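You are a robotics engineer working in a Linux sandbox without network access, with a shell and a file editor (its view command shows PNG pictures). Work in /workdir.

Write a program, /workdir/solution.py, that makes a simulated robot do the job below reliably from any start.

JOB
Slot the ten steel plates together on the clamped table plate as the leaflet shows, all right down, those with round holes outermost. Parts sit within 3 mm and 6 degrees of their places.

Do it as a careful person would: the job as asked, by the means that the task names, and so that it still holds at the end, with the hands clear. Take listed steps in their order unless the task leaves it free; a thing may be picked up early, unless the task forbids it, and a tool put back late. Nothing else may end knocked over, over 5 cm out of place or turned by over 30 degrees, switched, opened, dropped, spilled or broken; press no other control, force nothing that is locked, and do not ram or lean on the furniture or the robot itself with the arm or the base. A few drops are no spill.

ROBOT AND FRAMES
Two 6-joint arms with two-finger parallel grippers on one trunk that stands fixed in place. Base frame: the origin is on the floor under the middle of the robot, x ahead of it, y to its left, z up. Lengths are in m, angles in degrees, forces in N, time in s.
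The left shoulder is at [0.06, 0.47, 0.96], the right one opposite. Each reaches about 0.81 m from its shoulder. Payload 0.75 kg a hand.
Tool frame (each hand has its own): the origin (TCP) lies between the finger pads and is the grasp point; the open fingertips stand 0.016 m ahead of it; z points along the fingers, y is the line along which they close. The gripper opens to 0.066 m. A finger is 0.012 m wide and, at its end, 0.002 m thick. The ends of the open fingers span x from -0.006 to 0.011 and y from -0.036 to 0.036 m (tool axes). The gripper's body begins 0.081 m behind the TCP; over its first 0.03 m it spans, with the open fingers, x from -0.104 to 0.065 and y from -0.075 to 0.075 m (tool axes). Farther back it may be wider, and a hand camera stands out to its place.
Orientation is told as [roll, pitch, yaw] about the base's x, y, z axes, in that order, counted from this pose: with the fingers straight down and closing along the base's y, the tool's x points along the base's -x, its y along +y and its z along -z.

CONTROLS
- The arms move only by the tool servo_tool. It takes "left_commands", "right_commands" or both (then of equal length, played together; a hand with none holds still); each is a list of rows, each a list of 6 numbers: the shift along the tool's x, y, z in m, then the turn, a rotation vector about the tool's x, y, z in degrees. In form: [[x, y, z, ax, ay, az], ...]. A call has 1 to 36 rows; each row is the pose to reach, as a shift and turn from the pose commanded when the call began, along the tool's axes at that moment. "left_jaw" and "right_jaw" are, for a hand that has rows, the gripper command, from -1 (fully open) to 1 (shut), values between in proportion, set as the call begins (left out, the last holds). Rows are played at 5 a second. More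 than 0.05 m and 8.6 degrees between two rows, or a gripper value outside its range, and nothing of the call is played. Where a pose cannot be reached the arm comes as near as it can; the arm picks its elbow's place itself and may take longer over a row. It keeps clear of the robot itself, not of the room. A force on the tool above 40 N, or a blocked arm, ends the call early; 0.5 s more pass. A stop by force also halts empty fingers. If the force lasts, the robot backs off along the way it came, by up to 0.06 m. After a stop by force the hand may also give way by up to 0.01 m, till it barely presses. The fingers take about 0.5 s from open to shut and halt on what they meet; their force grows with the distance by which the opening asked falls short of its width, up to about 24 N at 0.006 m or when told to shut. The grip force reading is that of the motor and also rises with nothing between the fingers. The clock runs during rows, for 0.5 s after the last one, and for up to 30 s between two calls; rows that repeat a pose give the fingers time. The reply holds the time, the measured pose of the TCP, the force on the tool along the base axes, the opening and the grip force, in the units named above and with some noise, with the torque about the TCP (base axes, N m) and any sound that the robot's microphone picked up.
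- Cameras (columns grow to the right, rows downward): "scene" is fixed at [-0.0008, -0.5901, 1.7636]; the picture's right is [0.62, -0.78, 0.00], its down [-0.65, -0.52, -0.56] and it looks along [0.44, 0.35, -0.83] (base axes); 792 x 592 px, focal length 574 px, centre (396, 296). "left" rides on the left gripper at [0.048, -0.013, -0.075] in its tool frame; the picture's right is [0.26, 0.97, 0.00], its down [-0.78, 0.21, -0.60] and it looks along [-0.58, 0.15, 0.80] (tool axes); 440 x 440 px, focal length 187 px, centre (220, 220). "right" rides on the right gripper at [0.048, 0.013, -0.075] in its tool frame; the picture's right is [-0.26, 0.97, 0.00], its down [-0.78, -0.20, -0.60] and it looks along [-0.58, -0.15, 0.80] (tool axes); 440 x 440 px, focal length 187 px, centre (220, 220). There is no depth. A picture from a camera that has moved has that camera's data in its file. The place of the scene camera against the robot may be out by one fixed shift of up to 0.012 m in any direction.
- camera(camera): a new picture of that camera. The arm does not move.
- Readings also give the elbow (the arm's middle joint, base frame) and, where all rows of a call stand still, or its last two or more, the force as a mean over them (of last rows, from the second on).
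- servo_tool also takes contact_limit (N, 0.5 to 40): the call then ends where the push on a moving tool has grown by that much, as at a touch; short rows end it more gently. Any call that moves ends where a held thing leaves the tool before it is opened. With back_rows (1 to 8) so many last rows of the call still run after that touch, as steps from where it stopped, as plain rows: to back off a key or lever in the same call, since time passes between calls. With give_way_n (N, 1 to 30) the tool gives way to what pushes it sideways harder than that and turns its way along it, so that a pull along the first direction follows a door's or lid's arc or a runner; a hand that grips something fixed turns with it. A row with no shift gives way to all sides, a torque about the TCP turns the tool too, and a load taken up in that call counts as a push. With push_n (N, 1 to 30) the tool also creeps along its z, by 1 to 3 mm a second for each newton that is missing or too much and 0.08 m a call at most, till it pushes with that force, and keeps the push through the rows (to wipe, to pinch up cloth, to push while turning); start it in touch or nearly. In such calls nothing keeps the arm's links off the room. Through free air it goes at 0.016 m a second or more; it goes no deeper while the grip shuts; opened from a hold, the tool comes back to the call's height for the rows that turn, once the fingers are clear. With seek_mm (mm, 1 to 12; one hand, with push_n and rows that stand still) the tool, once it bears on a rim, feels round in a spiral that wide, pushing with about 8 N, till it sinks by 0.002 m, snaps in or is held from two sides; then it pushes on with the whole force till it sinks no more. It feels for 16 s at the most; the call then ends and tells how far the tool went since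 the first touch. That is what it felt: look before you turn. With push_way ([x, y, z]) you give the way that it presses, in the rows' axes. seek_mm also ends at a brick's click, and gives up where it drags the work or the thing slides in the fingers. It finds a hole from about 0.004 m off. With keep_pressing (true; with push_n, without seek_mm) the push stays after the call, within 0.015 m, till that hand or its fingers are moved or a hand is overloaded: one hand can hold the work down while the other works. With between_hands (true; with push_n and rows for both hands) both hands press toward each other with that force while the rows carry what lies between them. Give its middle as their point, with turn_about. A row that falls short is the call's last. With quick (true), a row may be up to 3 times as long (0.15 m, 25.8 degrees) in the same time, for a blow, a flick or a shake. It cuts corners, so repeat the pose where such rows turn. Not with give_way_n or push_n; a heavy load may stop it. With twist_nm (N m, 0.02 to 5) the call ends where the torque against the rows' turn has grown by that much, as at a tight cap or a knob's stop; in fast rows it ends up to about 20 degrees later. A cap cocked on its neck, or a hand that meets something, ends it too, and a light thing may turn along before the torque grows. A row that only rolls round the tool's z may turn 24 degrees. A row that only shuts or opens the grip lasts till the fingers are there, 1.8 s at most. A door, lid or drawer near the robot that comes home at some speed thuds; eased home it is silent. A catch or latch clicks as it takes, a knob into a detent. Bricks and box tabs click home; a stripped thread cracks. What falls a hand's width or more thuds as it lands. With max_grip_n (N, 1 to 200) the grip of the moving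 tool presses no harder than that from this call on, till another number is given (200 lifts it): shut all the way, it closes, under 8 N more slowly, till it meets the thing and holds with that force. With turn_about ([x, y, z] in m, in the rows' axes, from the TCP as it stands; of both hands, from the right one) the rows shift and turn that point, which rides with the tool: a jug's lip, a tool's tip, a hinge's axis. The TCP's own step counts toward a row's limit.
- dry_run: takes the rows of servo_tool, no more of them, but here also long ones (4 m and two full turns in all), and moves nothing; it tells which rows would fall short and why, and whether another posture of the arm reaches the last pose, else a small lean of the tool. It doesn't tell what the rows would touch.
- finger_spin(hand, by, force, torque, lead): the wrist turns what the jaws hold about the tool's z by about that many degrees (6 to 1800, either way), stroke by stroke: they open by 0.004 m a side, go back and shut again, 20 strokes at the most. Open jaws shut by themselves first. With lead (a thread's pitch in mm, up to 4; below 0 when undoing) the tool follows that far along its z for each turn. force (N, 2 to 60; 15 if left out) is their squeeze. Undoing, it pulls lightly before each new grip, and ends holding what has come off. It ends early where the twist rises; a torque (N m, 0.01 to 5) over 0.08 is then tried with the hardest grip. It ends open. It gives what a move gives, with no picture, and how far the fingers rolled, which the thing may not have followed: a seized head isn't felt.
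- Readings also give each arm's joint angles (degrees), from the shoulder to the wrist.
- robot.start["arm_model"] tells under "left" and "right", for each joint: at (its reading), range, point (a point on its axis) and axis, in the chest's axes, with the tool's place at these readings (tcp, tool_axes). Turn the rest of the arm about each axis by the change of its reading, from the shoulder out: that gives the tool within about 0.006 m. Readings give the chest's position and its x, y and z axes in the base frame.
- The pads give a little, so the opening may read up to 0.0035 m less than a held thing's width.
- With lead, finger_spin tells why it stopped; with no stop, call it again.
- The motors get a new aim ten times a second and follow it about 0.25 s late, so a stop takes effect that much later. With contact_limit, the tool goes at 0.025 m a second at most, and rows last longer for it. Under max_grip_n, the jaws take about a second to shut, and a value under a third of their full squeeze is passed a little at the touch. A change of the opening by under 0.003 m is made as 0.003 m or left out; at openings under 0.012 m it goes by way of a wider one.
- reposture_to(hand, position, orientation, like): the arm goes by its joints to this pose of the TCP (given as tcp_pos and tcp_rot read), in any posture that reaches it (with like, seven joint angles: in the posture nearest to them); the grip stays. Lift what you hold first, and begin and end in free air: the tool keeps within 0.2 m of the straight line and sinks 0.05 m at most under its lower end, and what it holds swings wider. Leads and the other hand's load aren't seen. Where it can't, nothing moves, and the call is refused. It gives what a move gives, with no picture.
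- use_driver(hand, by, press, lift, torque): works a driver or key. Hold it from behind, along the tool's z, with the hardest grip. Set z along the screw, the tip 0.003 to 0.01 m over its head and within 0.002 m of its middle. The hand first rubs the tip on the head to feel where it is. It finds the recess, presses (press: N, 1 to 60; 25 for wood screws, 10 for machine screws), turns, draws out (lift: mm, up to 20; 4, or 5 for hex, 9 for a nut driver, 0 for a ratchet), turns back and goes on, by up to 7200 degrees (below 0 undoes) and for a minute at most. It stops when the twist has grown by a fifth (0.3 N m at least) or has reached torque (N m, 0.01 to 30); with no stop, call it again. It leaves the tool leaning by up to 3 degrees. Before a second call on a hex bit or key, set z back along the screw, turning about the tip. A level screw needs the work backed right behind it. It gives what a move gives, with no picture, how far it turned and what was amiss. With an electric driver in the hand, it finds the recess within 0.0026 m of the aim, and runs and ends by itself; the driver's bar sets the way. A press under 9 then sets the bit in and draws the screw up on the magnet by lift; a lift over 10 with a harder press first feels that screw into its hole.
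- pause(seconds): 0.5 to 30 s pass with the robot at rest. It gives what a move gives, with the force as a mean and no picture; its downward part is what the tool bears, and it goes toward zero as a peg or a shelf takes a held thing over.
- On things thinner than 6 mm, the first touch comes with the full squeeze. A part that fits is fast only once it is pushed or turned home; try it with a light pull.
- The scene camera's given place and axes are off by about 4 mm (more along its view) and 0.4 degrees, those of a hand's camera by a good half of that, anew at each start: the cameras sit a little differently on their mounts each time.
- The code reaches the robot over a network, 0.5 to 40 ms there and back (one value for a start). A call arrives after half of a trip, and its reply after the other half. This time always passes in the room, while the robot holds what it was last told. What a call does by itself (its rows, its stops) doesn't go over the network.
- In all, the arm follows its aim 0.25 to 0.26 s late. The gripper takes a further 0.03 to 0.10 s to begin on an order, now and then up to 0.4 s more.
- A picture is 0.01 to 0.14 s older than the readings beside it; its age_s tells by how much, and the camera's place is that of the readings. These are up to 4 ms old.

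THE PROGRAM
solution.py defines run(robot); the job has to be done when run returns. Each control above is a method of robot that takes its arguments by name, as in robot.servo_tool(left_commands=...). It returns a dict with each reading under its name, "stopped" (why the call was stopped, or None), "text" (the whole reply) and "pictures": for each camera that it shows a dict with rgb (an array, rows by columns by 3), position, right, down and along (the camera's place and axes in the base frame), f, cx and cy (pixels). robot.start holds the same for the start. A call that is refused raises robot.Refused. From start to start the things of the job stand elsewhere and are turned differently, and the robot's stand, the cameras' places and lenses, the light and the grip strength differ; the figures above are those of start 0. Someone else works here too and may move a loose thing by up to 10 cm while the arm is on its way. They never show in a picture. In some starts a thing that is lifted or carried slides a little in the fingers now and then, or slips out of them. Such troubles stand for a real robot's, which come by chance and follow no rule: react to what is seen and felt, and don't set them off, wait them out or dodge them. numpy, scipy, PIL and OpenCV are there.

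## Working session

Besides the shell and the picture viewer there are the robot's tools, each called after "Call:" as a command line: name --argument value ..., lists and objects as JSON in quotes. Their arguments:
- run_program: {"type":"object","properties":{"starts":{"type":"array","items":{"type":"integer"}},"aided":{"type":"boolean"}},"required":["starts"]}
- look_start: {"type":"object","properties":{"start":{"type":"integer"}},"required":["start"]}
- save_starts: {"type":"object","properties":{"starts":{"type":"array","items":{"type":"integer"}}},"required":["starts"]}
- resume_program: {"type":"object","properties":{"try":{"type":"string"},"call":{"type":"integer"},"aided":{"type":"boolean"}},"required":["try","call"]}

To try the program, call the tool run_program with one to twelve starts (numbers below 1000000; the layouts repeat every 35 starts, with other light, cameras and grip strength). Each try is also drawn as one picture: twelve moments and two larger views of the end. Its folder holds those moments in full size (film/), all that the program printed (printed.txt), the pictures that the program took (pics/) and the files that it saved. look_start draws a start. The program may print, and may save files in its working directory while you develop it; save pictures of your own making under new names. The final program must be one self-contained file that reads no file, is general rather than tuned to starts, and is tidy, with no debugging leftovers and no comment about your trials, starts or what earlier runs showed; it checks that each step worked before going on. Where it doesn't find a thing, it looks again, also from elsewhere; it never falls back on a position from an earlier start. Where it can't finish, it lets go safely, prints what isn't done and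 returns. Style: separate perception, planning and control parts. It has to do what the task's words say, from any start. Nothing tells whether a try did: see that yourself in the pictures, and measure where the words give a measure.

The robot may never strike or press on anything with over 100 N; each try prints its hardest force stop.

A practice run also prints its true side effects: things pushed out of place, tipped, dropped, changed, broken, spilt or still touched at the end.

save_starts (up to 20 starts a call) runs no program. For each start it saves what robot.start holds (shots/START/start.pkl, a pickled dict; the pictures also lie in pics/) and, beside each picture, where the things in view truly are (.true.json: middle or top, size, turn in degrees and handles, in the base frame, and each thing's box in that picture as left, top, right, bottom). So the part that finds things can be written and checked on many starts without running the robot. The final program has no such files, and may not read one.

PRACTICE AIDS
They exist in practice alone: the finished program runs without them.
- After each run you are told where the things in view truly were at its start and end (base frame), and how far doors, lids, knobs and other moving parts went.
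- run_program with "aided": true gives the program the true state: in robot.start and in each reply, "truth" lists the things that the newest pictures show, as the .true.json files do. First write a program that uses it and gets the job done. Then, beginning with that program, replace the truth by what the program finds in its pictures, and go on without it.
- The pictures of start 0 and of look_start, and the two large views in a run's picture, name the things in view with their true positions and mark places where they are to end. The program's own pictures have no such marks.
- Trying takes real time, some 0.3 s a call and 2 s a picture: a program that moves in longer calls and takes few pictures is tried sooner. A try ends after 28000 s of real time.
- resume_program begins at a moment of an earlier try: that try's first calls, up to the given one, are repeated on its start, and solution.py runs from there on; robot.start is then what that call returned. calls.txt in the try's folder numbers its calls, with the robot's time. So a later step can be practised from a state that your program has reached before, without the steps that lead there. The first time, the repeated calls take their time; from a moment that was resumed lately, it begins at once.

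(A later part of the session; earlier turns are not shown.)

Call:
run_program --starts '[4,15,17,18,20,21,22,23]' --aided true

```text
start 4: the program ran to its end; ended at 999 s after 598 calls; force stops 0; side effects: none; picture: runs/025_start4/film.png
truly, at the start (base frame, m): long holed plate middle [0.606, 0.31, 0.77], turned -90.0 degrees; long plain rib middle [0.502, 0.31, 0.77], turned -90.0 degrees; long plain rib middle [0.658, 0.31, 0.77], turned -90.0 degrees; long holed plate middle [0.554, 0.31, 0.77], turned -90.0 degrees; short holed plate middle [0.58, -0.277, 0.773], turned 0.0 degrees; short plain rib middle [0.58, -0.185, 0.773], turned 0.0 degrees; short plain rib middle [0.58, -0.231, 0.773], turned 0.0 degrees; short plain rib middle [0.58, -0.323, 0.773], turned 0.0 degrees; short plain rib middle [0.58, -0.415, 0.773], turned 0.0 degrees; short holed plate middle [0.58, -0.369, 0.773], turned 0.0 degrees
truly, at the end (base frame, m): long holed plate middle [0.655, 0.006, 0.776], turned -90.0 degrees; long plain rib middle [0.555, 0.006, 0.776], turned -90.0 degrees; long plain rib middle [0.605, 0.005, 0.776], turned -90.0 degrees; long holed plate middle [0.505, 0.005, 0.776], turned -90.0 degrees; short holed plate middle [0.58, 0.131, 0.779], turned 0.0 degrees; short plain rib middle [0.58, -0.019, 0.779], turned 0.0 degrees; short plain rib middle [0.58, 0.031, 0.779], turned 0.0 degrees; short plain rib middle [0.58, 0.08, 0.779], turned 0.0 degrees; short plain rib middle [0.58, -0.07, 0.779], turned 0.0 degrees; short holed plate middle [0.58, -0.119, 0.779], turned 0.0 degrees
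All ten plates are slotted in and right down.

start 15: the program ran to its end; ended at 516 s after 245 calls; force stops 0; side effects: none; picture: runs/025_start15/film.png
truly, at the start (base frame, m): long holed plate middle [0.606, 0.31, 0.77], turned -90.0 degrees; long plain rib middle [0.502, 0.31, 0.77], turned -90.0 degrees; long plain rib middle [0.658, 0.31, 0.77], turned -90.0 degrees; long holed plate middle [0.554, 0.31, 0.77], turned -90.0 degrees; short holed plate middle [0.58, -0.277, 0.773], turned 0.0 degrees; short plain rib middle [0.58, -0.185, 0.773], turned 0.0 degrees; short plain rib middle [0.58, -0.231, 0.773], turned 0.0 degrees; short plain rib middle [0.58, -0.323, 0.773], turned 0.0 degrees; short plain rib middle [0.58, -0.415, 0.773], turned 0.0 degrees; short holed plate middle [0.58, -0.369, 0.773], turned 0.0 degrees
truly, at the end (base frame, m): long holed plate middle [0.655, 0.006, 0.776], turned -90.0 degrees; long plain rib middle [0.555, 0.006, 0.776], turned -90.0 degrees; long plain rib middle [0.605, 0.006, 0.776], turned -90.0 degrees; long holed plate middle [0.505, 0.006, 0.776], turned -90.0 degrees; short holed plate middle [0.58, -0.277, 0.773], turned 0.0 degrees; short plain rib middle [0.58, -0.185, 0.773], turned 0.0 degrees; short plain rib middle [0.58, -0.231, 0.773], turned 0.0 degrees; short plain rib middle [0.58, -0.323, 0.773], turned 0.0 degrees; short plain rib middle [0.58, -0.415, 0.773], turned 0.0 degrees; short holed plate middle [0.58, -0.369, 0.773], turned 0.0 degrees; green tray middle [0.6, -0.625, 0.757], turned -90.0 degrees
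Looking again, since the right hand has no good grip on a plate
Looking again, since the right hand has no good grip on a plate
Giving up, since the right hand has no good grip on a plate
Not done: 6 plates are not slotted in, and 0 are not right down.

start 17: the program ran to its end; ended at 1256 s after 618 calls; force stops 0; side effects: none; picture: runs/025_start17/film.png
truly, at the start (base frame, m): long holed plate middle [0.606, 0.31, 0.77], turned -90.0 degrees; long plain rib middle [0.502, 0.31, 0.77], turned -90.0 degrees; long plain rib middle [0.658, 0.31, 0.77], turned -90.0 degrees; long holed plate middle [0.554, 0.31, 0.77], turned -90.0 degrees; short holed plate middle [0.58, -0.277, 0.773], turned 0.0 degrees; short plain rib middle [0.58, -0.185, 0.773], turned 0.0 degrees; short plain rib middle [0.58, -0.231, 0.773], turned 0.0 degrees; short plain rib middle [0.58, -0.323, 0.773], turned 0.0 degrees; short plain rib middle [0.58, -0.415, 0.773], turned 0.0 degrees; short holed plate middle [0.58, -0.369, 0.773], turned 0.0 degrees; green tray middle [0.6, -0.625, 0.757], turned -90.0 degrees
truly, at the end (base frame, m): long holed plate middle [0.655, 0.005, 0.776], turned -90.0 degrees; long plain rib middle [0.555, 0.005, 0.776], turned -90.0 degrees; long plain rib middle [0.605, 0.005, 0.776], turned -90.0 degrees; long holed plate middle [0.505, 0.006, 0.776], turned -90.0 degrees; short holed plate middle [0.58, -0.274, 0.773], turned 0.0 degrees; short plain rib middle [0.58, -0.02, 0.779], turned 0.0 degrees; short plain rib middle [0.58, 0.03, 0.779], turned 0.0 degrees; short plain rib middle [0.58, 0.08, 0.779], turned 0.0 degrees; short plain rib middle [0.58, -0.07, 0.779], turned 0.0 degrees; short holed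 plate middle [0.556, -0.363, 0.759], turned -61.0 degrees; red tray middle [0.48, 0.67, 0.752], turned -90.0 degrees
Once more, since the right arm does not reach that far
Once more, since the right arm does not reach that far
Looking again, since the right arm was stopped: stopped in row 9 (right hand): the held thing left the tool; the commanded pose is now the measured one
Looking again, since the right arm was stopped: stopped in row 4 (right hand): the held thing left the tool; the commanded pose is now the measured one
Giving up, since a place is out of the right arm's reach
Not done: 2 plates are not slotted in, and 0 are not right down.

start 18: the program ran to its end; ended at 947 s after 559 calls; force stops 0; side effects: none; picture: runs/025_start18/film.png
truly, at the start (base frame, m): long holed plate middle [0.606, 0.31, 0.77], turned -90.0 degrees; long plain rib middle [0.502, 0.31, 0.77], turned -90.0 degrees; long plain rib middle [0.658, 0.31, 0.77], turned -90.0 degrees; long holed plate middle [0.554, 0.31, 0.77], turned -90.0 degrees; short holed plate middle [0.58, -0.277, 0.773], turned 0.0 degrees; short plain rib middle [0.58, -0.185, 0.773], turned 0.0 degrees; short plain rib middle [0.58, -0.231, 0.773], turned 0.0 degrees; short plain rib middle [0.58, -0.323, 0.773], turned 0.0 degrees; short plain rib middle [0.58, -0.415, 0.773], turned 0.0 degrees; short holed plate middle [0.58, -0.369, 0.773], turned 0.0 degrees
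truly, at the end (base frame, m): long holed plate middle [0.655, 0.005, 0.776], turned -90.0 degrees; long plain rib middle [0.555, 0.005, 0.776], turned -90.0 degrees; long plain rib middle [0.605, 0.005, 0.776], turned -90.0 degrees; long holed plate middle [0.505, 0.005, 0.776], turned -90.0 degrees; short holed plate middle [0.58, 0.13, 0.779], turned 0.0 degrees; short plain rib middle [0.58, -0.02, 0.779], turned 0.0 degrees; short plain rib middle [0.58, 0.03, 0.779], turned 0.0 degrees; short plain rib middle [0.58, 0.08, 0.779], turned 0.0 degrees; short plain rib middle [0.58, -0.07, 0.779], turned 0.0 degrees; short holed plate middle [0.58, -0.12, 0.779], turned 0.0 degrees
Once more, since the right arm does not reach that far
All ten plates are slotted in and right down.

start 20: the program ran to its end; ended at 1629 s after 844 calls; force stops 0; side effects: none; picture: runs/025_start20/film.png
truly, at the start (base frame, m): long holed plate middle [0.606, 0.31, 0.77], turned -90.0 degrees; long plain rib middle [0.502, 0.31, 0.77], turned -90.0 degrees; long plain rib middle [0.658, 0.31, 0.77], turned -90.0 degrees; long holed plate middle [0.554, 0.31, 0.77], turned -90.0 degrees; short holed plate middle [0.58, -0.277, 0.773], turned 0.0 degrees; short plain rib middle [0.58, -0.185, 0.773], turned 0.0 degrees; short plain rib middle [0.58, -0.231, 0.773], turned 0.0 degrees; short plain rib middle [0.58, -0.323, 0.773], turned 0.0 degrees; short plain rib middle [0.58, -0.415, 0.773], turned 0.0 degrees; short holed plate middle [0.58, -0.369, 0.773], turned 0.0 degrees
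truly, at the end (base frame, m): long holed plate middle [0.655, 0.005, 0.776], turned -90.0 degrees; long plain rib middle [0.555, 0.005, 0.776], turned -90.0 degrees; long plain rib middle [0.605, 0.005, 0.776], turned -90.0 degrees; long holed plate middle [0.505, 0.005, 0.776], turned -90.0 degrees; short holed plate middle [0.567, -0.28, 0.773], turned 0.0 degrees; short plain rib middle [0.58, -0.02, 0.779], turned 0.0 degrees; short plain rib middle [0.58, 0.03, 0.779], turned 0.0 degrees; short plain rib middle [0.58, 0.08, 0.779], turned 0.0 degrees; short plain rib middle [0.58, -0.07, 0.779], turned 0.0 degrees; short holed plate middle [0.58, -0.12, 0.779], turned 0.0 degrees
Looking again, since a long plate got away from the fingers
Looking again, since the right hand has no good grip on a plate
Looking again, since the right arm was stopped: stopped in row 6 (right hand): the held thing left the tool; the commanded pose is now the measured one
Looking again, since the right arm was stopped: stopped in row 8 (right hand): the held thing left the tool; the commanded pose is now the measured one
Giving up, since the next plate is not found standing
Not done: 1 plates are not slotted in, and 0 are not right down.

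start 21: the program ran to its end; ended at 920 s after 539 calls; force stops 0; side effects: none; picture: runs/025_start21/film.png
truly, at the start (base frame, m): long holed plate middle [0.606, 0.31, 0.77], turned -90.0 degrees; long plain rib middle [0.502, 0.31, 0.77], turned -90.0 degrees; long plain rib middle [0.658, 0.31, 0.77], turned -90.0 degrees; long holed plate middle [0.554, 0.31, 0.77], turned -90.0 degrees; short holed plate middle [0.58, -0.277, 0.773], turned 0.0 degrees; short plain rib middle [0.58, -0.185, 0.773], turned 0.0 degrees; short plain rib middle [0.58, -0.231, 0.773], turned 0.0 degrees; short plain rib middle [0.58, -0.323, 0.773], turned 0.0 degrees; short plain rib middle [0.58, -0.415, 0.773], turned 0.0 degrees; short holed plate middle [0.58, -0.369, 0.773], turned 0.0 degrees
truly, at the end (base frame, m): long holed plate middle [0.655, 0.005, 0.776], turned -90.0 degrees; long plain rib middle [0.555, 0.005, 0.776], turned -90.0 degrees; long plain rib middle [0.605, 0.005, 0.776], turned -90.0 degrees; long holed plate middle [0.505, 0.005, 0.776], turned -90.0 degrees; short holed plate middle [0.579, 0.13, 0.779], turned 0.0 degrees; short plain rib middle [0.58, -0.02, 0.779], turned 0.0 degrees; short plain rib middle [0.58, 0.03, 0.779], turned 0.0 degrees; short plain rib middle [0.58, 0.08, 0.779], turned 0.0 degrees; short plain rib middle [0.58, -0.07, 0.779], turned 0.0 degrees; short holed plate middle [0.58, -0.12, 0.779], turned 0.0 degrees
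All ten plates are slotted in and right down.

start 22: the program ran to its end; ended at 925 s after 543 calls; force stops 0; side effects: none; picture: runs/025_start22/film.png
truly, at the start (base frame, m): long holed plate middle [0.606, 0.31, 0.77], turned -90.0 degrees; long plain rib middle [0.502, 0.31, 0.77], turned -90.0 degrees; long plain rib middle [0.658, 0.31, 0.77], turned -90.0 degrees; long holed plate middle [0.554, 0.31, 0.77], turned -90.0 degrees; short holed plate middle [0.58, -0.277, 0.773], turned 0.0 degrees; short plain rib middle [0.58, -0.185, 0.773], turned 0.0 degrees; short plain rib middle [0.58, -0.231, 0.773], turned 0.0 degrees; short plain rib middle [0.58, -0.323, 0.773], turned 0.0 degrees; short plain rib middle [0.58, -0.415, 0.773], turned 0.0 degrees; short holed plate middle [0.58, -0.369, 0.773], turned 0.0 degrees
truly, at the end (base frame, m): long holed plate middle [0.655, 0.005, 0.776], turned -90.0 degrees; long plain rib middle [0.555, 0.005, 0.776], turned -90.0 degrees; long plain rib middle [0.605, 0.005, 0.776], turned -90.0 degrees; long holed plate middle [0.505, 0.005, 0.776], turned -90.0 degrees; short holed plate middle [0.58, 0.131, 0.779], turned 0.0 degrees; short plain rib middle [0.58, -0.02, 0.779], turned 0.0 degrees; short plain rib middle [0.58, 0.03, 0.779], turned 0.0 degrees; short plain rib middle [0.58, 0.08, 0.779], turned 0.0 degrees; short plain rib middle [0.58, -0.07, 0.779], turned 0.0 degrees; short holed plate middle [0.58, -0.12, 0.779], turned 0.0 degrees
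All ten plates are slotted in and right down.

start 23: the program ran to its end; ended at 1823 s after 414 calls; force stops 0; side effects: none; picture: runs/025_start23/film.png
truly, at the start (base frame, m): long holed plate middle [0.606, 0.31, 0.77], turned -90.0 degrees; long plain rib middle [0.502, 0.31, 0.77], turned -90.0 degrees; long plain rib middle [0.658, 0.31, 0.77], turned -90.0 degrees; long holed plate middle [0.554, 0.31, 0.77], turned -90.0 degrees; short holed plate middle [0.58, -0.277, 0.773], turned 0.0 degrees; short plain rib middle [0.58, -0.185, 0.773], turned 0.0 degrees; short plain rib middle [0.58, -0.231, 0.773], turned 0.0 degrees; short plain rib middle [0.58, -0.323, 0.773], turned 0.0 degrees; short plain rib middle [0.58, -0.415, 0.773], turned 0.0 degrees; short holed plate middle [0.58, -0.369, 0.773], turned 0.0 degrees
truly, at the end (base frame, m): long holed plate middle [0.658, 0.101, 0.762], turned -79.0 degrees; long plain rib middle [0.555, 0.006, 0.776], turned -90.0 degrees; long plain rib middle [0.605, 0.005, 0.776], turned -90.0 degrees; long holed plate middle [0.635, 0.074, 0.763], turned -90.0 degrees; short holed plate middle [0.58, -0.277, 0.773], turned 0.0 degrees; short plain rib middle [0.58, -0.185, 0.773], turned 0.0 degrees; short plain rib middle [0.58, -0.231, 0.773], turned 0.0 degrees; short plain rib middle [0.58, -0.323, 0.773], turned 0.0 degrees; short plain rib middle [0.58, -0.415, 0.773], turned 0.0 degrees; short holed plate middle [0.58, -0.369, 0.773], turned 0.0 degrees; green tray middle [0.6, -0.625, 0.757], turned -90.0 degrees
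Looking again, since a long plate got away from the fingers
Looking again, since a long plate got away from the fingers
Giving up, since the next plate is not found standing
Not done: 8 plates are not slotted in, and 0 are not right down.
```

```bash
cd /workdir; for d in runs/025_*; do echo $d; awk '/> set_down/{l=""} /plate moved/{l=$0} /> shift_grip/{f=1; print l} /PRINT|> drag_in/{f=0} f&&/plate moved/' $d/log.txt | sed -e 's/.*sup/sup/' | cut -c1-170; done
```

```text
runs/025_start15
sup [0.58 0.67] off [ 70.    5.3   6.2 -16.6  -0.2   0. ] tabs [[5.4, -0.3], [5.6, 0.1]] ERR [ 0.4 -0.1  0.3] yaw 0.1 tilt 16.6/16
sup [0.66 0.6 ] off [70.1  3.   6.2 -8.3 -0.2  0.3] tabs [[3.9, -0.2], [4.3, 0.0]] ERR [ 0.8  0.  -0.1] yaw 0.3 tilt 8.3/6
sup [0.63 0.55] off [70.2  1.7  6.  -3.7 -0.1  0.4] tabs [[2.9, -0.2], [3.7, -0.1]] ERR [ 1.9 -0.8 -0.1] yaw 0.4 tilt 3.7/0
sup [0.49 0.65] off [70.   4.1  5.9 -0.8 -0.1  0.4] tabs [[5.7, -0.2], [6.4, -0.1]] ERR [ 0.6 -1.1 -0.1] yaw 0.4 tilt 0.8/0
sup [0.59 0.68] off [70.  -1.1  5.8 -9.7 -0.2  0.1] tabs [[-0.3, -0.6], [-0.0, -0.3]] ERR [ 0.4 -0.1 -0.5] yaw 0.1 tilt 9.7/9
sup [0.61 0.73] off [  8.2   0.3   5.6 -16.5   0.    0.2] tabs [[0.3, -0.7], [0.6, -0.8]] ERR [ 0.5 -0.8 -0.3] yaw 0.2 tilt 16.5/16
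runs/025_start17
sup [0.68 0.64] off [ 69.2   7.3   5.8 -12.7  -0.2  -0.2] tabs [[8.1, -0.7], [7.8, -0.4]] ERR [-0.1 -0.9 -0.8] yaw -0.2 tilt 12.7/13
sup [0.66 0.6 ] off [69.2  6.6  5.6  0.2 -0.2  0.1] tabs [[8.5, -0.6], [8.7, -0.2]] ERR [ 0.5 -0.8 -0.4] yaw 0.1 tilt 0.3/0
sup [0.74 0.66] off [ 71.7   5.7   5.8 -12.5  -0.   -2.2] tabs [[8.2, -0.7], [4.5, -0.2]] ERR [ 0.5 -0.3 -0.7] yaw -0.2 tilt 12.5/13
sup [0.72 0.69] off [ 73.    4.2   5.7 -11.2   0.3  -3.9] tabs [[8.4, -0.6], [1.6, -0.5]] ERR [ 0.5 -0.8 -0.7] yaw 0.1 tilt 11.2/11
sup [0.71 0.67] off [ 72.4  -1.9   5.8 -11.6   0.2  -4.7] tabs [[3.0, -0.7], [-5.2, -0.2]] ERR [ 0.4 -0.3 -0.6] yaw 0.3 tilt 11.6/11
sup [0.72 0.73] off [  8.2  -1.4   5.6 -14.7  -0.    0.3] tabs [[-1.2, -0.7], [-0.7, -0.7]] ERR [-0.2 -0.8 -0.1] yaw 0.3 tilt 14.7/15
runs/025_start18
sup [0.6  0.61] off [ 70.3   5.6   6.4 -13.2  -0.7   0.2] tabs [[5.9, -0.6], [6.4, 0.7]] ERR [ 0.4  0.  -0.2] yaw 0.3 tilt 13.2/13
sup [0.54 0.67] off [70.2  5.   5.8 -8.3 -0.1  0.2] tabs [[5.9, -0.5], [6.3, -0.3]] ERR [-0.1  0.2 -0.4] yaw 0.2 tilt 8.3/7
sup [0.43 0.65] off [71.5  4.1  5.5 -0.6 -0.1 -0. ] tabs [[6.1, -0.6], [6.0, -0.4]] ERR [ 0.6 -0.5 -0.5] yaw -0.0 tilt 0.6/0
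sup [0.5  0.61] off [71.5  4.4  5.7 -0.7 -0.1 -0. ] tabs [[6.3, -0.5], [6.3, -0.3]] ERR [ 0.4 -0.6 -0.3] yaw 0.0 tilt 0.7/0
sup [0.55 0.65] off [71.7  2.4  5.9 -6.1 -0.5 -0.6] tabs [[4.2, -0.7], [3.2, 0.2]] ERR [ 0.3 -0.4 -0.2] yaw 0.4 tilt 6.1/6
sup [0.57 0.7 ] off [  7.6  -0.8   6.  -13.5  -0.3   0.2] tabs [[-0.5, -0.6], [0.0, -0.1]] ERR [-0.4 -0.5 -0.6] yaw 0.3 tilt 13.5/13
runs/025_start20
sup [0.75 0.56] off [ 69.6   5.7   6.2 -13.8  -0.5  -0.1] tabs [[6.3, -0.5], [6.1, 0.3]] ERR [ 0.1  0.5 -0.4] yaw -0.1 tilt 13.8/14
sup [0.42 0.33] off [69.1  5.1  6.6 -6.6  0.   0.1] tabs [[6.3, 0.5], [6.5, 0.4]] ERR [-2.6  0.1  0.5] yaw 0.1 tilt 6.6/0
sup [0.78 0.52] off [ 69.7   4.9   5.9 -13.6  -0.3   0.2] tabs [[5.2, -0.6], [5.7, -0.1]] ERR [-0.1 -0.4 -0.7] yaw 0.3 tilt 13.6/13
sup [0.78 0.52] off [69.8  4.4  5.9 -9.8 -0.2  0.2] tabs [[5.1, -0.5], [5.5, -0.2]] ERR [-0.1 -0.2 -0.4] yaw 0.2 tilt 9.8/10
sup [0.71 0.48] off [69.8  3.3  5.6 -0.8 -0.2  0.3] tabs [[4.9, -0.6], [5.5, -0.3]] ERR [ 0.4 -1.3 -0.4] yaw 0.3 tilt 0.8/0
sup [0.69 0.48] off [70.3  3.3  5.7 -0.2 -0.1  0.3] tabs [[5.0, -0.5], [5.5, -0.2]] ERR [ 0.6 -0.8 -0.3] yaw 0.3 tilt 0.3/0
sup [0.71 0.51] off [69.8 -0.7  5.8 -6.3 -0.3  0. ] tabs [[0.6, -0.6], [0.6, -0.1]] ERR [ 0.3 -0.3 -0.3] yaw 0.0 tilt 6.3/6
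sup [0.76 0.58] off [  8.9   0.    5.7 -14.   -0.2   0. ] tabs [[0.5, -0.8], [0.6, -0.4]] ERR [ 0.6 -0.2  0. ] yaw 0.1 tilt 14.0/14
runs/025_start21
sup [0.78 0.72] off [ 69.7   4.7   6.  -17.1  -0.3   0.3] tabs [[4.6, -0.6], [5.1, -0.2]] ERR [-0.1 -0.4 -0. ] yaw 0.3 tilt 17.1/17
sup [0.7  0.73] off [ 69.7   4.1   5.9 -10.5  -0.2   0.5] tabs [[4.6, -0.5], [5.4, -0.3]] ERR [-0.2 -0.4 -0.5] yaw -0.5 tilt 10.5/10
sup [0.77 0.71] off [ 72.6   3.2   6.  -10.6  -0.2  -0.6] tabs [[4.6, -0.5], [3.6, -0.1]] ERR [-0.2 -0.5 -0.4] yaw 0.4 tilt 10.6/10
sup [0.67 0.74] off [73.4  2.5  5.8 -3.4 -0.1 -1. ] tabs [[5.0, -0.4], [3.3, -0.2]] ERR [ 0.2 -0.6 -0.2] yaw 0.0 tilt 3.4/3
sup [0.74 0.75] off [ 73.5  -2.9   6.1 -12.   -0.2  -1.6] tabs [[-0.8, -0.5], [-3.6, 0.1]] ERR [ 0.3 -0.5 -0.4] yaw 0.4 tilt 12.0/12
sup [0.77 0.74] off [  8.6  -0.5   5.9 -16.9  -0.1   0.2] tabs [[-0.6, -0.5], [-0.2, -0.4]] ERR [ 0.1 -0.5 -0.1] yaw 0.2 tilt 16.9/17
runs/025_start22
sup [0.7 0.7] off [ 70.7   5.3   6.  -15.6  -0.3  -0. ] tabs [[5.6, -0.6], [5.7, -0.1]] ERR [-0.3 -0.4  0.2] yaw 0.0 tilt 15.6/16
sup [0.72 0.69] off [ 70.6   4.8   6.  -10.2  -0.2   0.2] tabs [[5.6, -0.4], [5.9, -0.2]] ERR [ 0.3 -0.5 -0.4] yaw 0.2 tilt 10.2/10
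sup [0.74 0.52] off [70.9  1.3  5.9 -3.9 -0.1  0.5] tabs [[2.4, -0.3], [3.3, -0.2]] ERR [ 1.2 -0.2 -0.2] yaw 0.5 tilt 3.9/0
sup [0.68 0.62] off [70.7  4.1  5.7 -0.3 -0.2  0.4] tabs [[5.7, -0.5], [6.4, -0.2]] ERR [-0.2 -0.4 -0.3] yaw 0.4 tilt 0.3/0
sup [0.7  0.66] off [70.6  3.3  5.9 -8.  -0.2  0.1] tabs [[4.4, -0.5], [4.6, -0.1]] ERR [ 0.6  0.5 -0.3] yaw 0.1 tilt 8.0/8
sup [0.7  0.72] off [  9.6  -1.5   5.7 -15.9  -0.    0.1] tabs [[-1.3, -0.6], [-1.2, -0.6]] ERR [ 0.5 -0.4 -0.1] yaw 0.1 tilt 15.9/16
runs/025_start23
sup [0.51 0.68] off [ 69.4   5.3   6.3 -13.4  -0.2   0.2] tabs [[5.7, -0.2], [6.0, 0.1]] ERR [ 0.6 -0.7 -0.3] yaw 0.2 tilt 13.4/13
sup [0.52 0.73] off [69.4  4.8  6.5 -8.  -0.2  0.1] tabs [[5.8, 0.1], [6.1, 0.5]] ERR [ 0.2 -0.7  0.3] yaw 0.2 tilt 8.0/7
sup [0.41 0.37] off [ 76.2   3.9   7.8 -16.2  -0.6  -2.3] tabs [[6.1, 0.7], [2.2, 2.2]] ERR [-0.  -1.9 -2.1] yaw 0.8 tilt 16.2/15
sup [0.13 0.29] off [86.2  2.5  7.9  3.3  1.2 -0.3] tabs [[5.1, 3.1], [4.7, 1.0]] ERR [-4.3 -6.3  4.9] yaw -5.2 tilt 3.5/30
sup [0.44 0.71] off [ 69.1   3.6  13.9 -14.2  -2.5   0.3] tabs [[3.5, 5.5], [4.6, 9.7]] ERR [ 0.  -0.9  0.2] yaw -0.4 tilt 14.5/14
sup [0.38 0.35] off [ 67.    2.    8.1 -17.6   0.2  -1. ] tabs [[2.9, 1.8], [1.2, 1.8]] ERR [ 0.3 -0.9 -5.9] yaw 0.0 tilt 17.6/17
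runs/025_start4
sup [0.65 0.55] off [ 70.2   5.1   6.3 -17.5  -0.3   0.4] tabs [[4.8, -0.2], [5.5, 0.2]] ERR [0.3 0.1 0.3] yaw 0.4 tilt 17.5/17
sup [0.65 0.54] off [70.3  2.9  6.1 -9.3 -0.1  0.7] tabs [[3.3, -0.2], [4.5, -0.1]] ERR [ 0.5  0.2 -0.2] yaw -0.3 tilt 9.3/7
sup [0.55 0.49] off [70.4  0.3  5.8 -5.1 -0.1  0.9] tabs [[1.0, -0.4], [2.5, -0.3]] ERR [ 1.8 -0.6 -0.3] yaw -0.1 tilt 5.1/0
sup [0.62 0.41] off [70.   1.5  6.   1.4  0.   1.3] tabs [[2.5, 0.1], [4.8, 0.1]] ERR [-1.  -0.9  0. ] yaw 0.3 tilt 1.4/8
sup [0.56 0.55] off [70.5  0.2  5.8 -9.2 -0.2  0.5] tabs [[0.7, -0.6], [1.7, -0.3]] ERR [ 0.3 -0.6 -0.5] yaw -0.4 tilt 9.2/9
sup [0.65 0.55] off [ 12.1  -2.7   6.  -17.7  -0.2   0.6] tabs [[-3.2, -0.4], [-2.0, -0.3]] ERR [-0.   0.  -0.1] yaw -0.4 tilt 17.7/17
```

```bash
cd /workdir && awk '/=== plate/{n++} n==3' runs/025_start23/log.txt | cut -c1-230 | sed -n 14,50p; echo; awk '/=== plate/{n++} n==3' runs/025_start20/log.txt | cut -c1-230 | sed -n 28,60p
```

```text
   go l [-1.3 -2.4  0.2  0.  -0.1  0.2] q [ 26.  58.  37.  26.  55. 102.] F [-20.9, 9.9, -4.7] w 0.0038
#38 c139  l surprise [ 1.8 -1.4 -1.7  0.1  0.8 -0.2] sup 0.52 r surprise [-0.2 -0.6 -0.7 -0.4  0.5 -0.6] sup 0.72
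      plate moved [ 1.1  0.   0.4 -0.2 -0.3  0.3] sup [0.42 0.65] off [ 67.4   0.3  83.5 -18.   -0.4   0.3] tabs [[0.0, 76.9], [0.6, 77.5]] ERR [-0.1 -0.8 -0.6] yaw 0.3 tilt 18.0/18
#39 c141  l surprise [ 0.3 -0.2 -0.4  0.   0.1 -0. ] sup 0.52 r surprise [ 0.9  0.3  0.6  0.1 -0.3 -0. ] sup 0.72
      plate moved [ 1.3 -0.   0.5 -0.2 -0.4  0.2] sup [0.44 0.65] off [ 67.5   0.1  83.5 -18.   -0.5   0.3] tabs [[-0.1, 76.8], [0.5, 77.5]] ERR [ 0.1 -0.7 -0.6] yaw 0.3 tilt 18.0/18
#40 c143  l surprise [ 0.2 -0.2 -0.1  0.   0.1 -0. ] sup 0.52 r surprise [ 0.  0.  0. -0.  0. -0.] sup 0.72
      plate moved [ 1.2  0.1  0.4 -0.1 -0.4  0.3] sup [0.43 0.64] off [ 67.3   0.1  83.4 -17.9  -0.5   0.3] tabs [[-0.2, 76.7], [0.4, 77.5]] ERR [ 0.2 -0.9  0.3] yaw 0.3 tilt 17.9/18
> set_down c143
   go l [-0.4 -1.4 -1.1  0.   0.   0.1] q [ 25.  68.  29.  28.  58. 102.] F [-21.9, 9.9, -2.0] w 0.0038
#41 c146  l surprise [-1.   0.1  1.4  0.1 -0.4 -0.1] sup 0.46 r surprise [-0.   0.1 -0.1 -0.  -0.  -0. ] sup 0.72
      plate moved [-0.5 -0.5 -1.6 -0.4 -0.1  0.1] sup [0.52 0.67] off [ 68.3   0.2  21.2 -14.5  -0.2  -0.2] tabs [[0.7, 14.6], [0.4, 15.1]] ERR [ 0.3 -0.8  0.4] yaw -0.2 tilt 14.5/14
   go l [ 2.2 -0.4  1.4 -0.1 -0.4  0.3] q [ 25.  68.  30.  29.  58. 102.] F [2.1, -1.5, -3.4] w 0.0038
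> creep c147
     nudge [-1.7  0.9 -6.1  0.   0.4  0.1] F [-4.2, 2.1, -4.5]
     nudge [-1.9  1.  -6.1  0.1  0.5  0.2] F [-6.8, 2.2, -4.4]
     nudge [-1.9  1.9 -1.5  0.5  0.7 -0. ] F [-15.9, 8.1, -3.3]
     nudge [-1.7  1.4 -4.9  0.3  0.3 -0.1] F [7.2, -2.7, -6.1]
     nudge [-1.6  1.4 -4.9  0.3  0.3 -0.1] F [-1.5, 0.8, -4.8]
     nudge [ 0.7 -0.4  6.1 -0.1  0.  -0. ] F [-10.2, 5.0, -4.0]
     nudge [ 0.8 -0.7  6.2 -0.1 -0.   0. ] F [9.5, -3.4, -1.8]
     nudge [ 0.9 -0.9  3.5 -0.2 -0.1 -0.1] F [10.6, -5.2, -2.5]
   go l [-0.3 -0.5 -0.7 -0.2 -0.1  0.1] q [ 25.  68.  32.  30.  57. 101.] F [-15.9, 7.8, 1.4] w 0.0038
#42 c158  l surprise [ 0.2 -0.3  1.   0.1  0.1 -0.1] sup 0.45 r surprise [-0.2  0.4 -0.  -0.  -0.   0. ] sup 0.71
      plate moved [ 0.3 -0.5 -0.4 -0.6 -0.3  0.2] sup [0.51 0.68] off [ 69.4   5.3   6.3 -13.4  -0.2   0.2] tabs [[5.7, -0.2], [6.0, 0.1]] ERR [ 0.6 -0.7 -0.3] yaw 0.2 tilt 13.4/13
> shift_grip c158
> let_go c158
   go l [-2.5  1.7 -8.4  0.1  0.6 -0.2] q [ 25.  68.  34.  28.  52. 110.] F [1.3, 0.5, 1.3] w 0.013
     nudge [-2.4  2.  -8.5  0.2  0.6 -0. ] F [-10.2, 5.2, 0.6]
     nudge [-3.7  1.5 -7.8  0.9  0.8 -0. ] F [-14.1, 6.2, -0.7]
     nudge [-0.9 -0.4  1.5  0.4  0.3 -0.1] F [-11.9, 4.7, 0.5]
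#43 c165  l surprise [-0.2 -0.6  0.1  0.1 -0.1  0.2] sup 0.41 r surprise [-0.   0.   0.1 -0.  -0.  -0. ] sup 0.70
      plate moved [-0.1  0.1  0.3 -1.  -0.2 -0.1] sup [0.52 0.73] off [69.4  4.8  6.5 -8.  -0.2  0.1] tabs [[5.8, 0.1], [6.1, 0.5]] ERR [ 0.2 -0.7  0.3] yaw 0.2 tilt 8.0/7
   go l [-2.  -0.6 -5.9  0.3  0.  -0.1] q [ 21.  68.  33.  31.  59. 108.] F [18.1, -8.1, -6.5] w 0.013
     nudge [-1.2  1.2  0.   0.   0.5  0.1] F [-9.3, 2.2, -4.0]
#44 c169  l surprise [ 0.6 -0.2 -0.4 -0.1  0.3 -0. ] sup 0.40 r surprise [ 0.1  0.  -0.1 -0.   0.  -0. ] sup 0.72
      plate moved [ 6.8 -1.   1.5 -9.2 -0.4 -2.5] sup [0.41 0.37] off [ 76.2   3.9   7.8 -16.2  -0.6  -2.3] tabs [[6.1, 0.7], [2.2, 2.2]] ERR [-0.  -1.9 -2.1] yaw 0.8 tilt 16.2/15
   go l [-3.9 -0.7 -9.1  0.2  0.7 -0. ] q [ 17.  68.  34.  33.  64. 102.] F [-0.8, -2.0, -0.5] w 0.013

     nudge [ 0.3 -0.9  0.6 -0.2 -0.   0.1] F [11.9, -3.5, -3.8]
     nudge [ 0.1 -0.8  0.4 -0.1  0.1  0. ] F [1.4, -0.1, -3.1]
     nudge [-2.2 -0.1 -4.7  0.2  0.4 -0.2] F [14.3, -5.8, -4.1]
   go l [-0.  -0.6 -0.1 -0.5 -0.3 -0.1] q [24. 68. 33. 33. 55. 98.] F [-12.4, 6.3, 4.2] w 0.0038
#28 c151  l surprise [-0.1 -0.1  0.2  0.3  0.2 -0.1] sup 0.69 r surprise [-0.4  0.6  0.2 -0.1 -0.  -0.1] sup 0.53
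      plate moved [ 0.5 -0.2 -0.2 -0.2 -0.7 -0.1] sup [0.75 0.56] off [ 69.6   5.7   6.2 -13.8  -0.5  -0.1] tabs [[6.3, -0.5], [6.1, 0.3]] ERR [ 0.1  0.5 -0.4] yaw -0.1 tilt 13.8/14
> shift_grip c151
> let_go c151
   go l [ 1.6  0.4  1.7  0.1 -0.4  0.1] q [ 25.  68.  33.  30.  52. 109.] F [14.1, -5.1, -3.4] w 0.0127
#29 c155  l surprise [ 0.3 -0.6  0.2 -0.1  0.1  0. ] sup 0.67 r surprise [ 0.1 -0.4 -0.1  0.1 -0.   0.1] sup 0.53
      plate moved [-0.6  0.1  0.5  0.4  0.   0.2] sup [0.42 0.33] off [69.1  5.1  6.6 -6.6  0.   0.1] tabs [[6.3, 0.5], [6.5, 0.4]] ERR [-2.6  0.1  0.5] yaw 0.1 tilt 6.6/0
PRINT Looking again, since a long plate got away from the fingers
> take_stock c155
> retreat c155
   go r [-0.9 -0.1 -1.7 -0.4  0.1 -0.2] q [ 48.  49.  55. -37.  46.  58.] F [1.0, 0.0, -5.0] w 0.0659
> retreat c157
   go l [ 1.5 -0.1  2.3 -0.2  0.1  0.2] q [ 25.  61.  28.  26.  60. 115.] F [18.0, -8.1, -2.5] w 0.0127
#30 c164  l surprise [ 0.2  0.3 -1.3  0.3 -0.4 -0.3] sup 0.60 r surprise [-1.4  1.2 -0.9 -0.1  0.9  0.3] sup 0.48
> straighten c164
#31 c166  l surprise [-0.3 -0.1  0.2  0.  -0.1  0. ] sup 0.66 r surprise [ 0.3  0.1 -0.1  0.2 -0.2 -0. ] sup 0.49
> retreat c166
> retreat c167
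> find_plates c168
#32 c170  l surprise [-0.7 -0.   0.2  0.4  0.   0.4] sup 0.71
#33 c172  l surprise [-0.2 -1.   1.   0.1 -0.2 -0.1] sup 0.70
#34 c174  l surprise [-0.8 -0.9  0.1  0.   0.1 -0.2] sup 0.67
#35 c176  l surprise [ 0.4 -0.1  0.9  0.2 -0.2  0.1] sup 0.71
#36 c179  r surprise [-0.1  0.5  0.7 -0.2  0.2 -0.2] sup 0.54
#37 c181  r surprise [ 0.3 -0.1 -0.2 -0.  -0.2 -0. ] sup 0.46
#38 c183  r surprise [-1.4  6.  -1.8 -0.1  0.1 -0.6] sup 0.44
#39 c185  r surprise [ 0.2 -0.5  1.3  0.1  0.3 -0. ] sup 0.48
SURVEY True table [-1.2 -2.7 -4.9  0.   0.  -0.2]
    0.27 True [553.8 310.  748.3] yaw 90.0 holes 0.71 [0.66 0.72 0.68 0.72 0.   0.   0.   0.  ]
```

```bash
cd /workdir && awk '/=== plate/{n++} n==3' runs/025_start23/log.txt | cut -c1-230 | sed -n 50,62p; echo; awk '/=== plate/{n++} n==4' runs/025_start23/log.txt | cut -c1-230 | sed -n 28,70p
```

```text
   go l [-3.9 -0.7 -9.1  0.2  0.7 -0. ] q [ 17.  68.  34.  33.  64. 102.] F [-0.8, -2.0, -0.5] w 0.013
     nudge [-3.9  1.8 -7.1  0.2  1.3  0.2] F [-15.4, 3.5, 1.2]
     nudge [-3.6  1.8 -6.8  0.3  1.  -0. ] F [-10.5, 2.3, -0.3]
     nudge [ 1.1  1.3  4.8  0.2  0.1 -0. ] F [-18.4, 6.7, 1.2]
     nudge [ 1.8  1.4  5.8  0.2 -0.1  0.1] F [-13.3, 4.8, 1.4]
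     nudge [ 2.9  0.1  5.7 -0.6 -0.6 -0.2] F [10.4, -2.4, 3.7]
#45 c177  l surprise [ 0.9 -0.2  0.6  0.3  0.2 -0.2] sup 0.45 r surprise [-0.1 -0.1  0.1  0.   0.   0. ] sup 0.72
      plate moved [ 9.9 -0.2  1.7 10.3  1.2  2. ] sup [0.13 0.29] off [86.2  2.5  7.9  3.3  1.2 -0.3] tabs [[5.1, 3.1], [4.7, 1.0]] ERR [-4.3 -6.3  4.9] yaw -5.2 tilt 3.5/30
PRINT Looking again, since a long plate got away from the fingers
> take_stock c177
> retreat c177
   go r [-1.4 -0.4 -3.2 -0.1  0.   0. ] q [ 48.  50.  54. -37.  46.  60.] F [-0.3, -1.1, -5.7] w 0.0659
> retreat c179

      plate moved [ 0.1 -0.2 -0.2 -0.4 -0.1 -0. ] sup [0.4  0.63] off [ 68.7  -1.4  24.8 -14.6  -0.1  -0.2] tabs [[-0.8, 18.4], [-1.2, 18.5]] ERR [-0.1 -0.3  0.1] yaw -0.2 tilt 14.6/14
   go l [ 3.  -1.4  2.5 -0.9 -0.5  0.3] q [24. 66. 35. 36. 54. 95.] F [18.8, -5.9, 2.3] w 0.0038
> creep c264
     nudge [ 1.8 -1.1  2.3 -0.9 -0.5  0.3] F [19.1, -10.1, -0.3]
     nudge [ 0.9 -0.7  2.2 -0.6  0.3  0.4] F [3.5, -1.3, 2.2]
     nudge [ 0.7 -0.7  2.2 -0.5  0.1  0.4] F [7.7, -3.0, 2.2]
     nudge [-0.6 -0.8  2.2  0.5 -0.1 -0.1] F [-8.7, 3.7, 2.0]
     nudge [-0.4 -0.8  2.   0.2  0.  -0.2] F [17.3, -7.2, 4.1]
     nudge [-0.4 -0.8  2.   0.2 -0.  -0.1] F [11.5, -5.2, 3.8]
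     nudge [-0.  -0.7  2.  -0.3  0.1 -0.3] F [13.1, -6.1, 5.8]
     nudge [ 0.  -0.7  2.  -0.4 -0.  -0.3] F [10.6, -3.8, 6.3]
   go l [ 1.9 -1.7  8.2 -1.  -0.6  0.1] q [24. 65. 38. 37. 53. 93.] F [5.5, 0.0, 9.4] w 0.0038
#78 c275  l surprise [-0.5 -0.8  0.8  0.1 -0.  -0.3] sup 0.45 r surprise [-0.3  0.   0.2  0.  -0.   0. ] sup 0.74
      plate moved [ 2.3  0.3 -2.  -0.  -3.3 -0. ] sup [0.45 0.71] off [ 69.1   3.6  13.8 -14.2  -2.4   0.3] tabs [[3.6, 5.5], [4.6, 9.5]] ERR [-0.  -0.9  0.1] yaw -0.4 tilt 14.4/14
#79 c277  l surprise [-0.1 -0.3  0.3  0.  -0.  -0.1] sup 0.45 r surprise [ 0. -0.  0.  0. -0.  0.] sup 0.73
      plate moved [ 2.4  0.3 -2.  -0.  -3.5  0. ] sup [0.45 0.71] off [ 69.1   3.6  13.9 -14.2  -2.5   0.3] tabs [[3.5, 5.5], [4.6, 9.7]] ERR [-0.  -0.9  0.2] yaw -0.3 tilt 14.5/14
#80 c279  l surprise [-0.  -0.2  0.4  0.  -0.1 -0.1] sup 0.44 r surprise [-0. -0.  0.  0. -0.  0.] sup 0.74
      plate moved [ 2.4  0.4 -2.2 -0.  -3.5  0. ] sup [0.44 0.71] off [ 69.1   3.6  13.9 -14.2  -2.5   0.3] tabs [[3.5, 5.5], [4.6, 9.7]] ERR [ 0.  -0.9  0.2] yaw -0.4 tilt 14.5/14
> shift_grip c279
> let_go c279
   go l [-1.6  0.6 -5.2 -0.1  0.3 -0. ] q [ 26.  65.  40.  28.  46. 108.] F [16.4, -5.9, 3.2] w 0.0128
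     nudge [-2.4  0.9 -4.1  0.6  0.5 -0.2] F [-18.1, 7.6, 1.2]
     nudge [-1.4  0.2 -3.   0.3  0.2  0. ] F [9.3, -4.8, -0.5]
     nudge [-1.4 -0.4 -1.8 -0.   0.2 -0.3] F [-4.2, 1.4, -0.3]
#81 c286  l surprise [ 0.1 -0.6 -0.7 -0.3 -0.1  0.2] sup 0.39 r surprise [ 0.3  0.  -0.2  0.   0.   0. ] sup 0.73
      plate moved [ -2.4  -0.9   1.8 -10.6   0.4  -1.5] sup [0.38 0.35] off [ 67.    2.    8.1 -17.6   0.2  -1. ] tabs [[2.9, 1.8], [1.2, 1.8]] ERR [ 0.3 -0.9 -5.9] yaw 0.0 tilt 17.6/17
PRINT Looking again, since a long plate got away from the fingers
> take_stock c286
> retreat c286
   go r [-0.   1.2 -3.1 -0.1 -0.   0. ] q [ 48.  50.  54. -38.  45.  60.] F [2.0, 3.1, -5.1] w 0.0659
> retreat c288
   go l [ 1.   0.5 -1.6 -0.   0.  -0.1] q [ 26.  59.  33.  23.  58. 115.] F [-2.4, 0.8, -5.6] w 0.013
   FAULT [0.61 0.01 0.75] [ 0.  0.  0. -8. -0. -0.]
#82 c295  l surprise [ 1.1 -1.9  0.9 -0.6 -0.6 -0.1] sup 0.39 r surprise [-0.5 -0.2 -0.1  0.1  0.2  0.2] sup 0.60
   FAULT [0.66 0.01 0.75] [ 0.  0.  0. -8. -0. -0.]
> straighten c295
#83 c297  l surprise [ 1.2 -1.6  0.6 -0.4 -0.2 -0. ] sup 0.49 r surprise [ 0.4  0.2  0.2  0.1 -0.1 -0. ] sup 0.65
   FAULT [0.61 0.01 0.75] [ 0.  0.  0. -8. -0. -0.]
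> reach_for c297
   go l [ 2.1  1.1  0.9  0.1  0.2 -0.2] q [ 26.  55.  49.  31.  57. 101.] F [4.1, -1.8, 3.2] w 0.0202
#84 c300  l surprise [ 1.2  0.4  0.5 -0.   0.5 -0.2] sup 0.39
      plate moved [-0.   0.2  0.2  0.1 -0.1 -0.1] sup [0.4] off [-0.  50.2  0.2 -7.9 -0.1 -0.1] tabs [[51.5, -6.1], [51.3, -6.0]] ERR [-0.3 -0.  -0. ] yaw -0.1 tilt 7.9/8
   go l [ 0.8  0.3  0.7  0.1 -0.1 -0.2] q [26. 56. 50. 32. 54. 99.] F [4.1, -0.6, 2.9] w 0.0202
```

```bash
cd /workdir && grep -n -A12 "SURVEY" runs/025_start15/log.txt | cut -c1-150 | head -16; grep -n -B3 -A3 "PRINT" runs/025_start15/log.txt | cut -c1-200 | head -30; grep -A11 "SURVEY" runs/025_start15/log.txt | tail -12 | cut -c1-150
```

```text
10:SURVEY True table [-8.5  4.3 -9.4  0.   0.   0. ]
11-    0.27 True [553.2 310.5 748.9] yaw 90.1 holes 0.53 [0.51 0.58 0.55 0.53 0.   0.   0.   0.  ]
12-    0.27 False [501.3 310.4 748.5] yaw 90.1 holes 0.02 [0.42 0.5  0.44 0.4  0.   0.   0.   0.  ]
13-    0.27 True [605.4 310.6 749. ] yaw 90.2 holes 0.47 [0.5  0.53 0.52 0.51 0.17 0.   0.   0.  ]
14-    0.27 False [658.1 310.8 747.7] yaw 90.3 holes 0.05 [0.29 0.36 0.37 0.35 0.45 0.   0.   0.  ]
15-    0.17 True [ 579.7 -277.3  748.2] yaw -0.1 holes 0.55 [0.   0.   0.   0.   0.63 0.58 0.66 0.61]
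16-    0.17 False [ 579.5 -323.2  748.8] yaw -0.1 holes 0.10 [0.   0.   0.   0.   0.47 0.54 0.55 0.51]
17-    0.17 True [ 579.4 -369.1  748.9] yaw 179.9 holes 0.53 [0.   0.   0.   0.   0.55 0.61 0.67 0.56]
18-    0.17 False [ 579.8 -185.2  748.4] yaw -0.0 holes 0.13 [0.32 0.   0.   0.   0.51 0.55 0.44 0.58]
19-    0.17 False [ 579.7 -231.4  748.2] yaw -0.1 holes 0.07 [0.   0.   0.   0.   0.44 0.59 0.47 0.54]
20-    0.17 False [ 579.6 -415.2  749.2] yaw 179.9 holes 0.09 [0.   0.   0.   0.   0.39 0.54 0.63 0.4 ]
21-=== plate [0.65 0.32 0.74] to [0.6  0.01 0.74] call 23
22-> reach_for c23
--
247:SURVEY True table [-8.5  4.3 -9.4  0.   0.   0. ]
248-    0.17 True [ 580.1 -277.2  747.9] yaw -0.1 holes 0.51 [0.   0.   0.   0.   0.57 0.59 0.64 0.57]
225-#42 c189  l surprise [-0.3 -0.2  0.2 -0.  -0.  -0. ] sup 0.56 r surprise [ 0.3  0.3  0.  -0.1  0.1 -0. ] sup 0.64
226-   go l [ 0.3 -0.3  1.7 -0.1 -0.1 -0. ] q [ 42.  37.  75.  18.  31. 113.] F [5.9, -4.7, -3.3] w 0.0168
227-=== plate [ 0.57 -0.41  0.74] to [ 0.57 -0.07  0.74] call 191
228:PRINT Looking again, since the right hand has no good grip on a plate
229-> take_stock c193
230-> retreat c193
231-> retreat c193
--
252-    0.17 True [ 580.  -368.7  748.3] yaw 179.9 holes 0.51 [0.   0.   0.   0.   0.55 0.59 0.64 0.57]
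253-    0.17 False [ 580.2 -414.7  748.5] yaw -0.2 holes 0.12 [0.   0.   0.   0.   0.39 0.55 0.62 0.42]
254-=== plate [ 0.57 -0.41  0.74] to [ 0.57 -0.07  0.74] call 219
255:PRINT Looking again, since the right hand has no good grip on a plate
256-> take_stock c219
257-> retreat c219
258-> retreat c219
--
279-    0.17 False [ 580.6 -231.3  747.6] yaw -0.1 holes 0.06 [0.   0.   0.   0.   0.46 0.69 0.46 0.52]
280-    0.17 False [ 580.3 -414.7  748.1] yaw 179.9 holes 0.13 [0.   0.   0.   0.   0.42 0.54 0.62 0.39]
281-=== plate [ 0.57 -0.41  0.74] to [ 0.57 -0.07  0.74] call 245
282:PRINT Giving up, since the right hand has no good grip on a plate
283-> retreat c245
284-> retreat c245
285:PRINT Not done: 6 plates are not slotted in, and 0 are not right down.
286-real time 931
SURVEY True table [-8.5  4.3 -9.4  0.   0.   0. ]
    0.17 True [ 580.3 -277.3  747.6] yaw -0.1 holes 0.51 [0.   0.   0.   0.   0.57 0.58 0.64 0.57]
    0.17 False [ 580.2 -322.9  748. ] yaw 179.9 holes 0.08 [0.   0.   0.   0.   0.44 0.52 0.56 0.49]
    0.17 False [ 580.1 -185.1  748.2] yaw -0.0 holes 0.13 [0.41 0.   0.   0.   0.53 0.54 0.45 0.6 ]
    0.17 True [ 580.1 -368.7  747.9] yaw 179.9 holes 0.53 [0.   0.   0.   0.   0.56 0.58 0.66 0.54]
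    0.17 False [ 580.6 -231.3  747.6] yaw -0.1 holes 0.06 [0.   0.   0.   0.   0.46 0.69 0.46 0.52]
    0.17 False [ 580.3 -414.7  748.1] yaw 179.9 holes 0.13 [0.   0.   0.   0.   0.42 0.54 0.62 0.39]
=== plate [ 0.57 -0.41  0.74] to [ 0.57 -0.07  0.74] call 245
PRINT Giving up, since the right hand has no good grip on a plate
> retreat c245
> retreat c245
PRINT Not done: 6 plates are not slotted in, and 0 are not right down.
```

```bash
cd /workdir && awk '/=== plate/{n++} n==9' runs/025_start17/log.txt | cut -c1-230 | head -60
```

```text
=== plate [ 0.59 -0.37  0.74] to [ 0.59 -0.12  0.75] call 472
> reach_for c472
   go r [ 0.8 -0.7  4.1  0.  -0.1 -0. ] q [  16.   23.  109.  -17.   23. -152.] F [2.1, 1.5, 3.9] w 0.0197
#93 c474  r surprise [-1.   1.3 -0.2  0.2  0.1  0.1] sup 0.80
      plate moved [-0.1  0.   0.1  0.1 -0.  -0.1] sup [0.79] off [  -0.4 -248.9   -6.2    0.1    0.    -0.1] ERR [-0.4  0.1 -0.2] yaw -0.1 tilt 0.1/0
   go r [ 1.1 -0.1  2.3  0.1 -0.1 -0.1] q [  16.   25.  109.  -20.   20. -149.] F [3.2, -0.2, 3.9] w 0.0197
#94 c476  r surprise [-0.2 -0.2 -0.1 -0.1  0.  -0. ] sup 0.80
      plate moved [ 0.1 -0.   0.1  0.   0.   0. ] sup [0.77] off [  -0.4 -248.9   -6.1    0.1    0.    -0.1] ERR [-0.4  0.  -0.1] yaw -0.1 tilt 0.1/0
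   go r [-0.3  0.5 -0.  -0.2 -0.1 -0.2] q [  16.   28.  110.  -25.   17. -144.] F [1.6, 0.5, 3.1] w 0.0197
> close_on c477
> carry c478
   go r [ 1.2  0.5  1.1 -0.   0.1  0.1] q [  16.   24.  109.  -19.   22. -150.] F [-0.6, -1.1, -8.2] w 0.0035
   go r [ 0.8  0.2  0.3  0.  -0.4  0.1] q [  16.   17.  107.  -15.   30. -155.] F [-0.1, -1.1, -8.0] w 0.0035
   STOPPED call 481 time_s: 806.3
left_tcp_pos: [0.3914, 0.3053, 0.9969]
left_tcp_rot: [-4.6, 0.2, -26.3]
left_wrist_force: [0.5, -1.2, -0.2]
left_moment: [0.08, -0.06, -0.03]
left_width: 0.0659
left_gripper_force: 0.1
left_joint angles: [23.9, 3.3, 0.0, 98.2, 4.7, 78.9, -3.3]
left_elbow: [0.13, 0.4391, 1.2558]
right_tcp_pos: [0.533, -0.1897, 0.8846]
right_tcp_rot: [0.5, 27.9, -178.2]
right_wrist_force: [3.6, 2.1, 1.
PRINT Looking again, since the right arm was stopped: stopped in row 9 (right hand): the held thing left the tool; the commanded pose is now the measured one
> take_stock c481
> let_go c481
> retreat c482
> retreat c482
   go r [ 0.7  0.3 12.8  0.9 -1.4 -0.1] q [  36.   27.   86.  -23.   44. -132.] F [-0.4, -0.9, -5.2] w 0.013
#95 c489  l surprise [ 6.7  2.7  7.   0.7 -0.4  0.3] sup 0.70 r surprise [-3.2  0.8  0.6 -0.1  0.7  0.6] sup 0.61
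> straighten c489
#96 c491  l surprise [ 0.1 -0.   0.2  0.   0.1 -0. ] sup 0.70 r surprise [ 0.6  1.1 -0.6  0.1 -0.1 -0. ] sup 0.71
> retreat c491
> retreat c492
> find_plates c493
#97 c495  l surprise [-0.6  0.3 -0.8  0.2  0.   0.2] sup 0.74
#98 c497  l surprise [ 0.5 -1.4  0.5  0.1 -0.1 -0.1] sup 0.69
#99 c499  l surprise [-0.3 -0.1 -0.2  0.1  0.1 -0.1] sup 0.58
#100 c501  l surprise [ 0.3 -0.2  0.3  0.2 -0.1  0.1] sup 0.75
#101 c504  r surprise [-5.4  2.9  1.3  0.3  0.9  1.3] sup 0.77
#102 c506  r surprise [ 0.8 -0.3 -0.8  0.  -0.3 -0.1] sup 0.74
#103 c508  r surprise [-1.4 -0.6 -1.3  0.4  0.2 -0.4] sup 0.37
#104 c510  r surprise [ 1.2  0.8 -0.5 -0.2  0.   0.1] sup 0.46
SURVEY False table [10.4 -3.1 -7.8  0.   0.  -0.5]
    0.17 True [ 579.5 -273.   745.1] yaw -0.1 holes 0.33 [0.   0.   0.   0.   0.38 0.31 0.37 0.39]
    0.17 True [815.2 -25.9 749.1] yaw 6.1 holes 0.29 [0.   0.07 0.34 0.   0.53 0.   0.27 0.  ]
#105 c513  l surprise [-1.4  2.2 -0.8  0.7  0.5  0.3] sup 0.65
#106 c515  l surprise [-0.1 -0.2 -0.1  0.4  0.3  0.3] sup 0.51
#107 c517 DROPPED VIEW 
#108 c520  r surprise [-1.2  2.  -0.5  0.1  0.4  0.4] sup 0.61
#109 c522  r surprise [ 0.  -1.  -2.   0.6 -0.3  0.1] sup 0.55
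#110 c524  r surprise [-1.3 -2.6  0.6  0.7 -0.6  0.5] sup 0.38
SURVEY False table [10.4 -3.1 -7.8  0.   0.  -0.5]
    0.17 True [ 579.8 -275.5  745.2] yaw 0.1 holes 0.33 [0.   0.   0.   0.   0.38 0.25 0.4  0.39 0.   0.51 0.29 0.49 0.39]
    0.17 False [ 329.5 -624.6  750.8] yaw 172.9 holes 0.03 [0.   0.   0.   0.   0.   0.   0.   0.37 0.   0.   0.   0.   0.25]
#111 c527  l surprise [ 1.8  2.4  0.5 -0.  -0.5 -0.5] sup 0.68
#112 c529  l surprise [-0.2  2.2 -0.1  0.6  0.4  0.1] sup 0.68
#113 c531 DROPPED VIEW 
```

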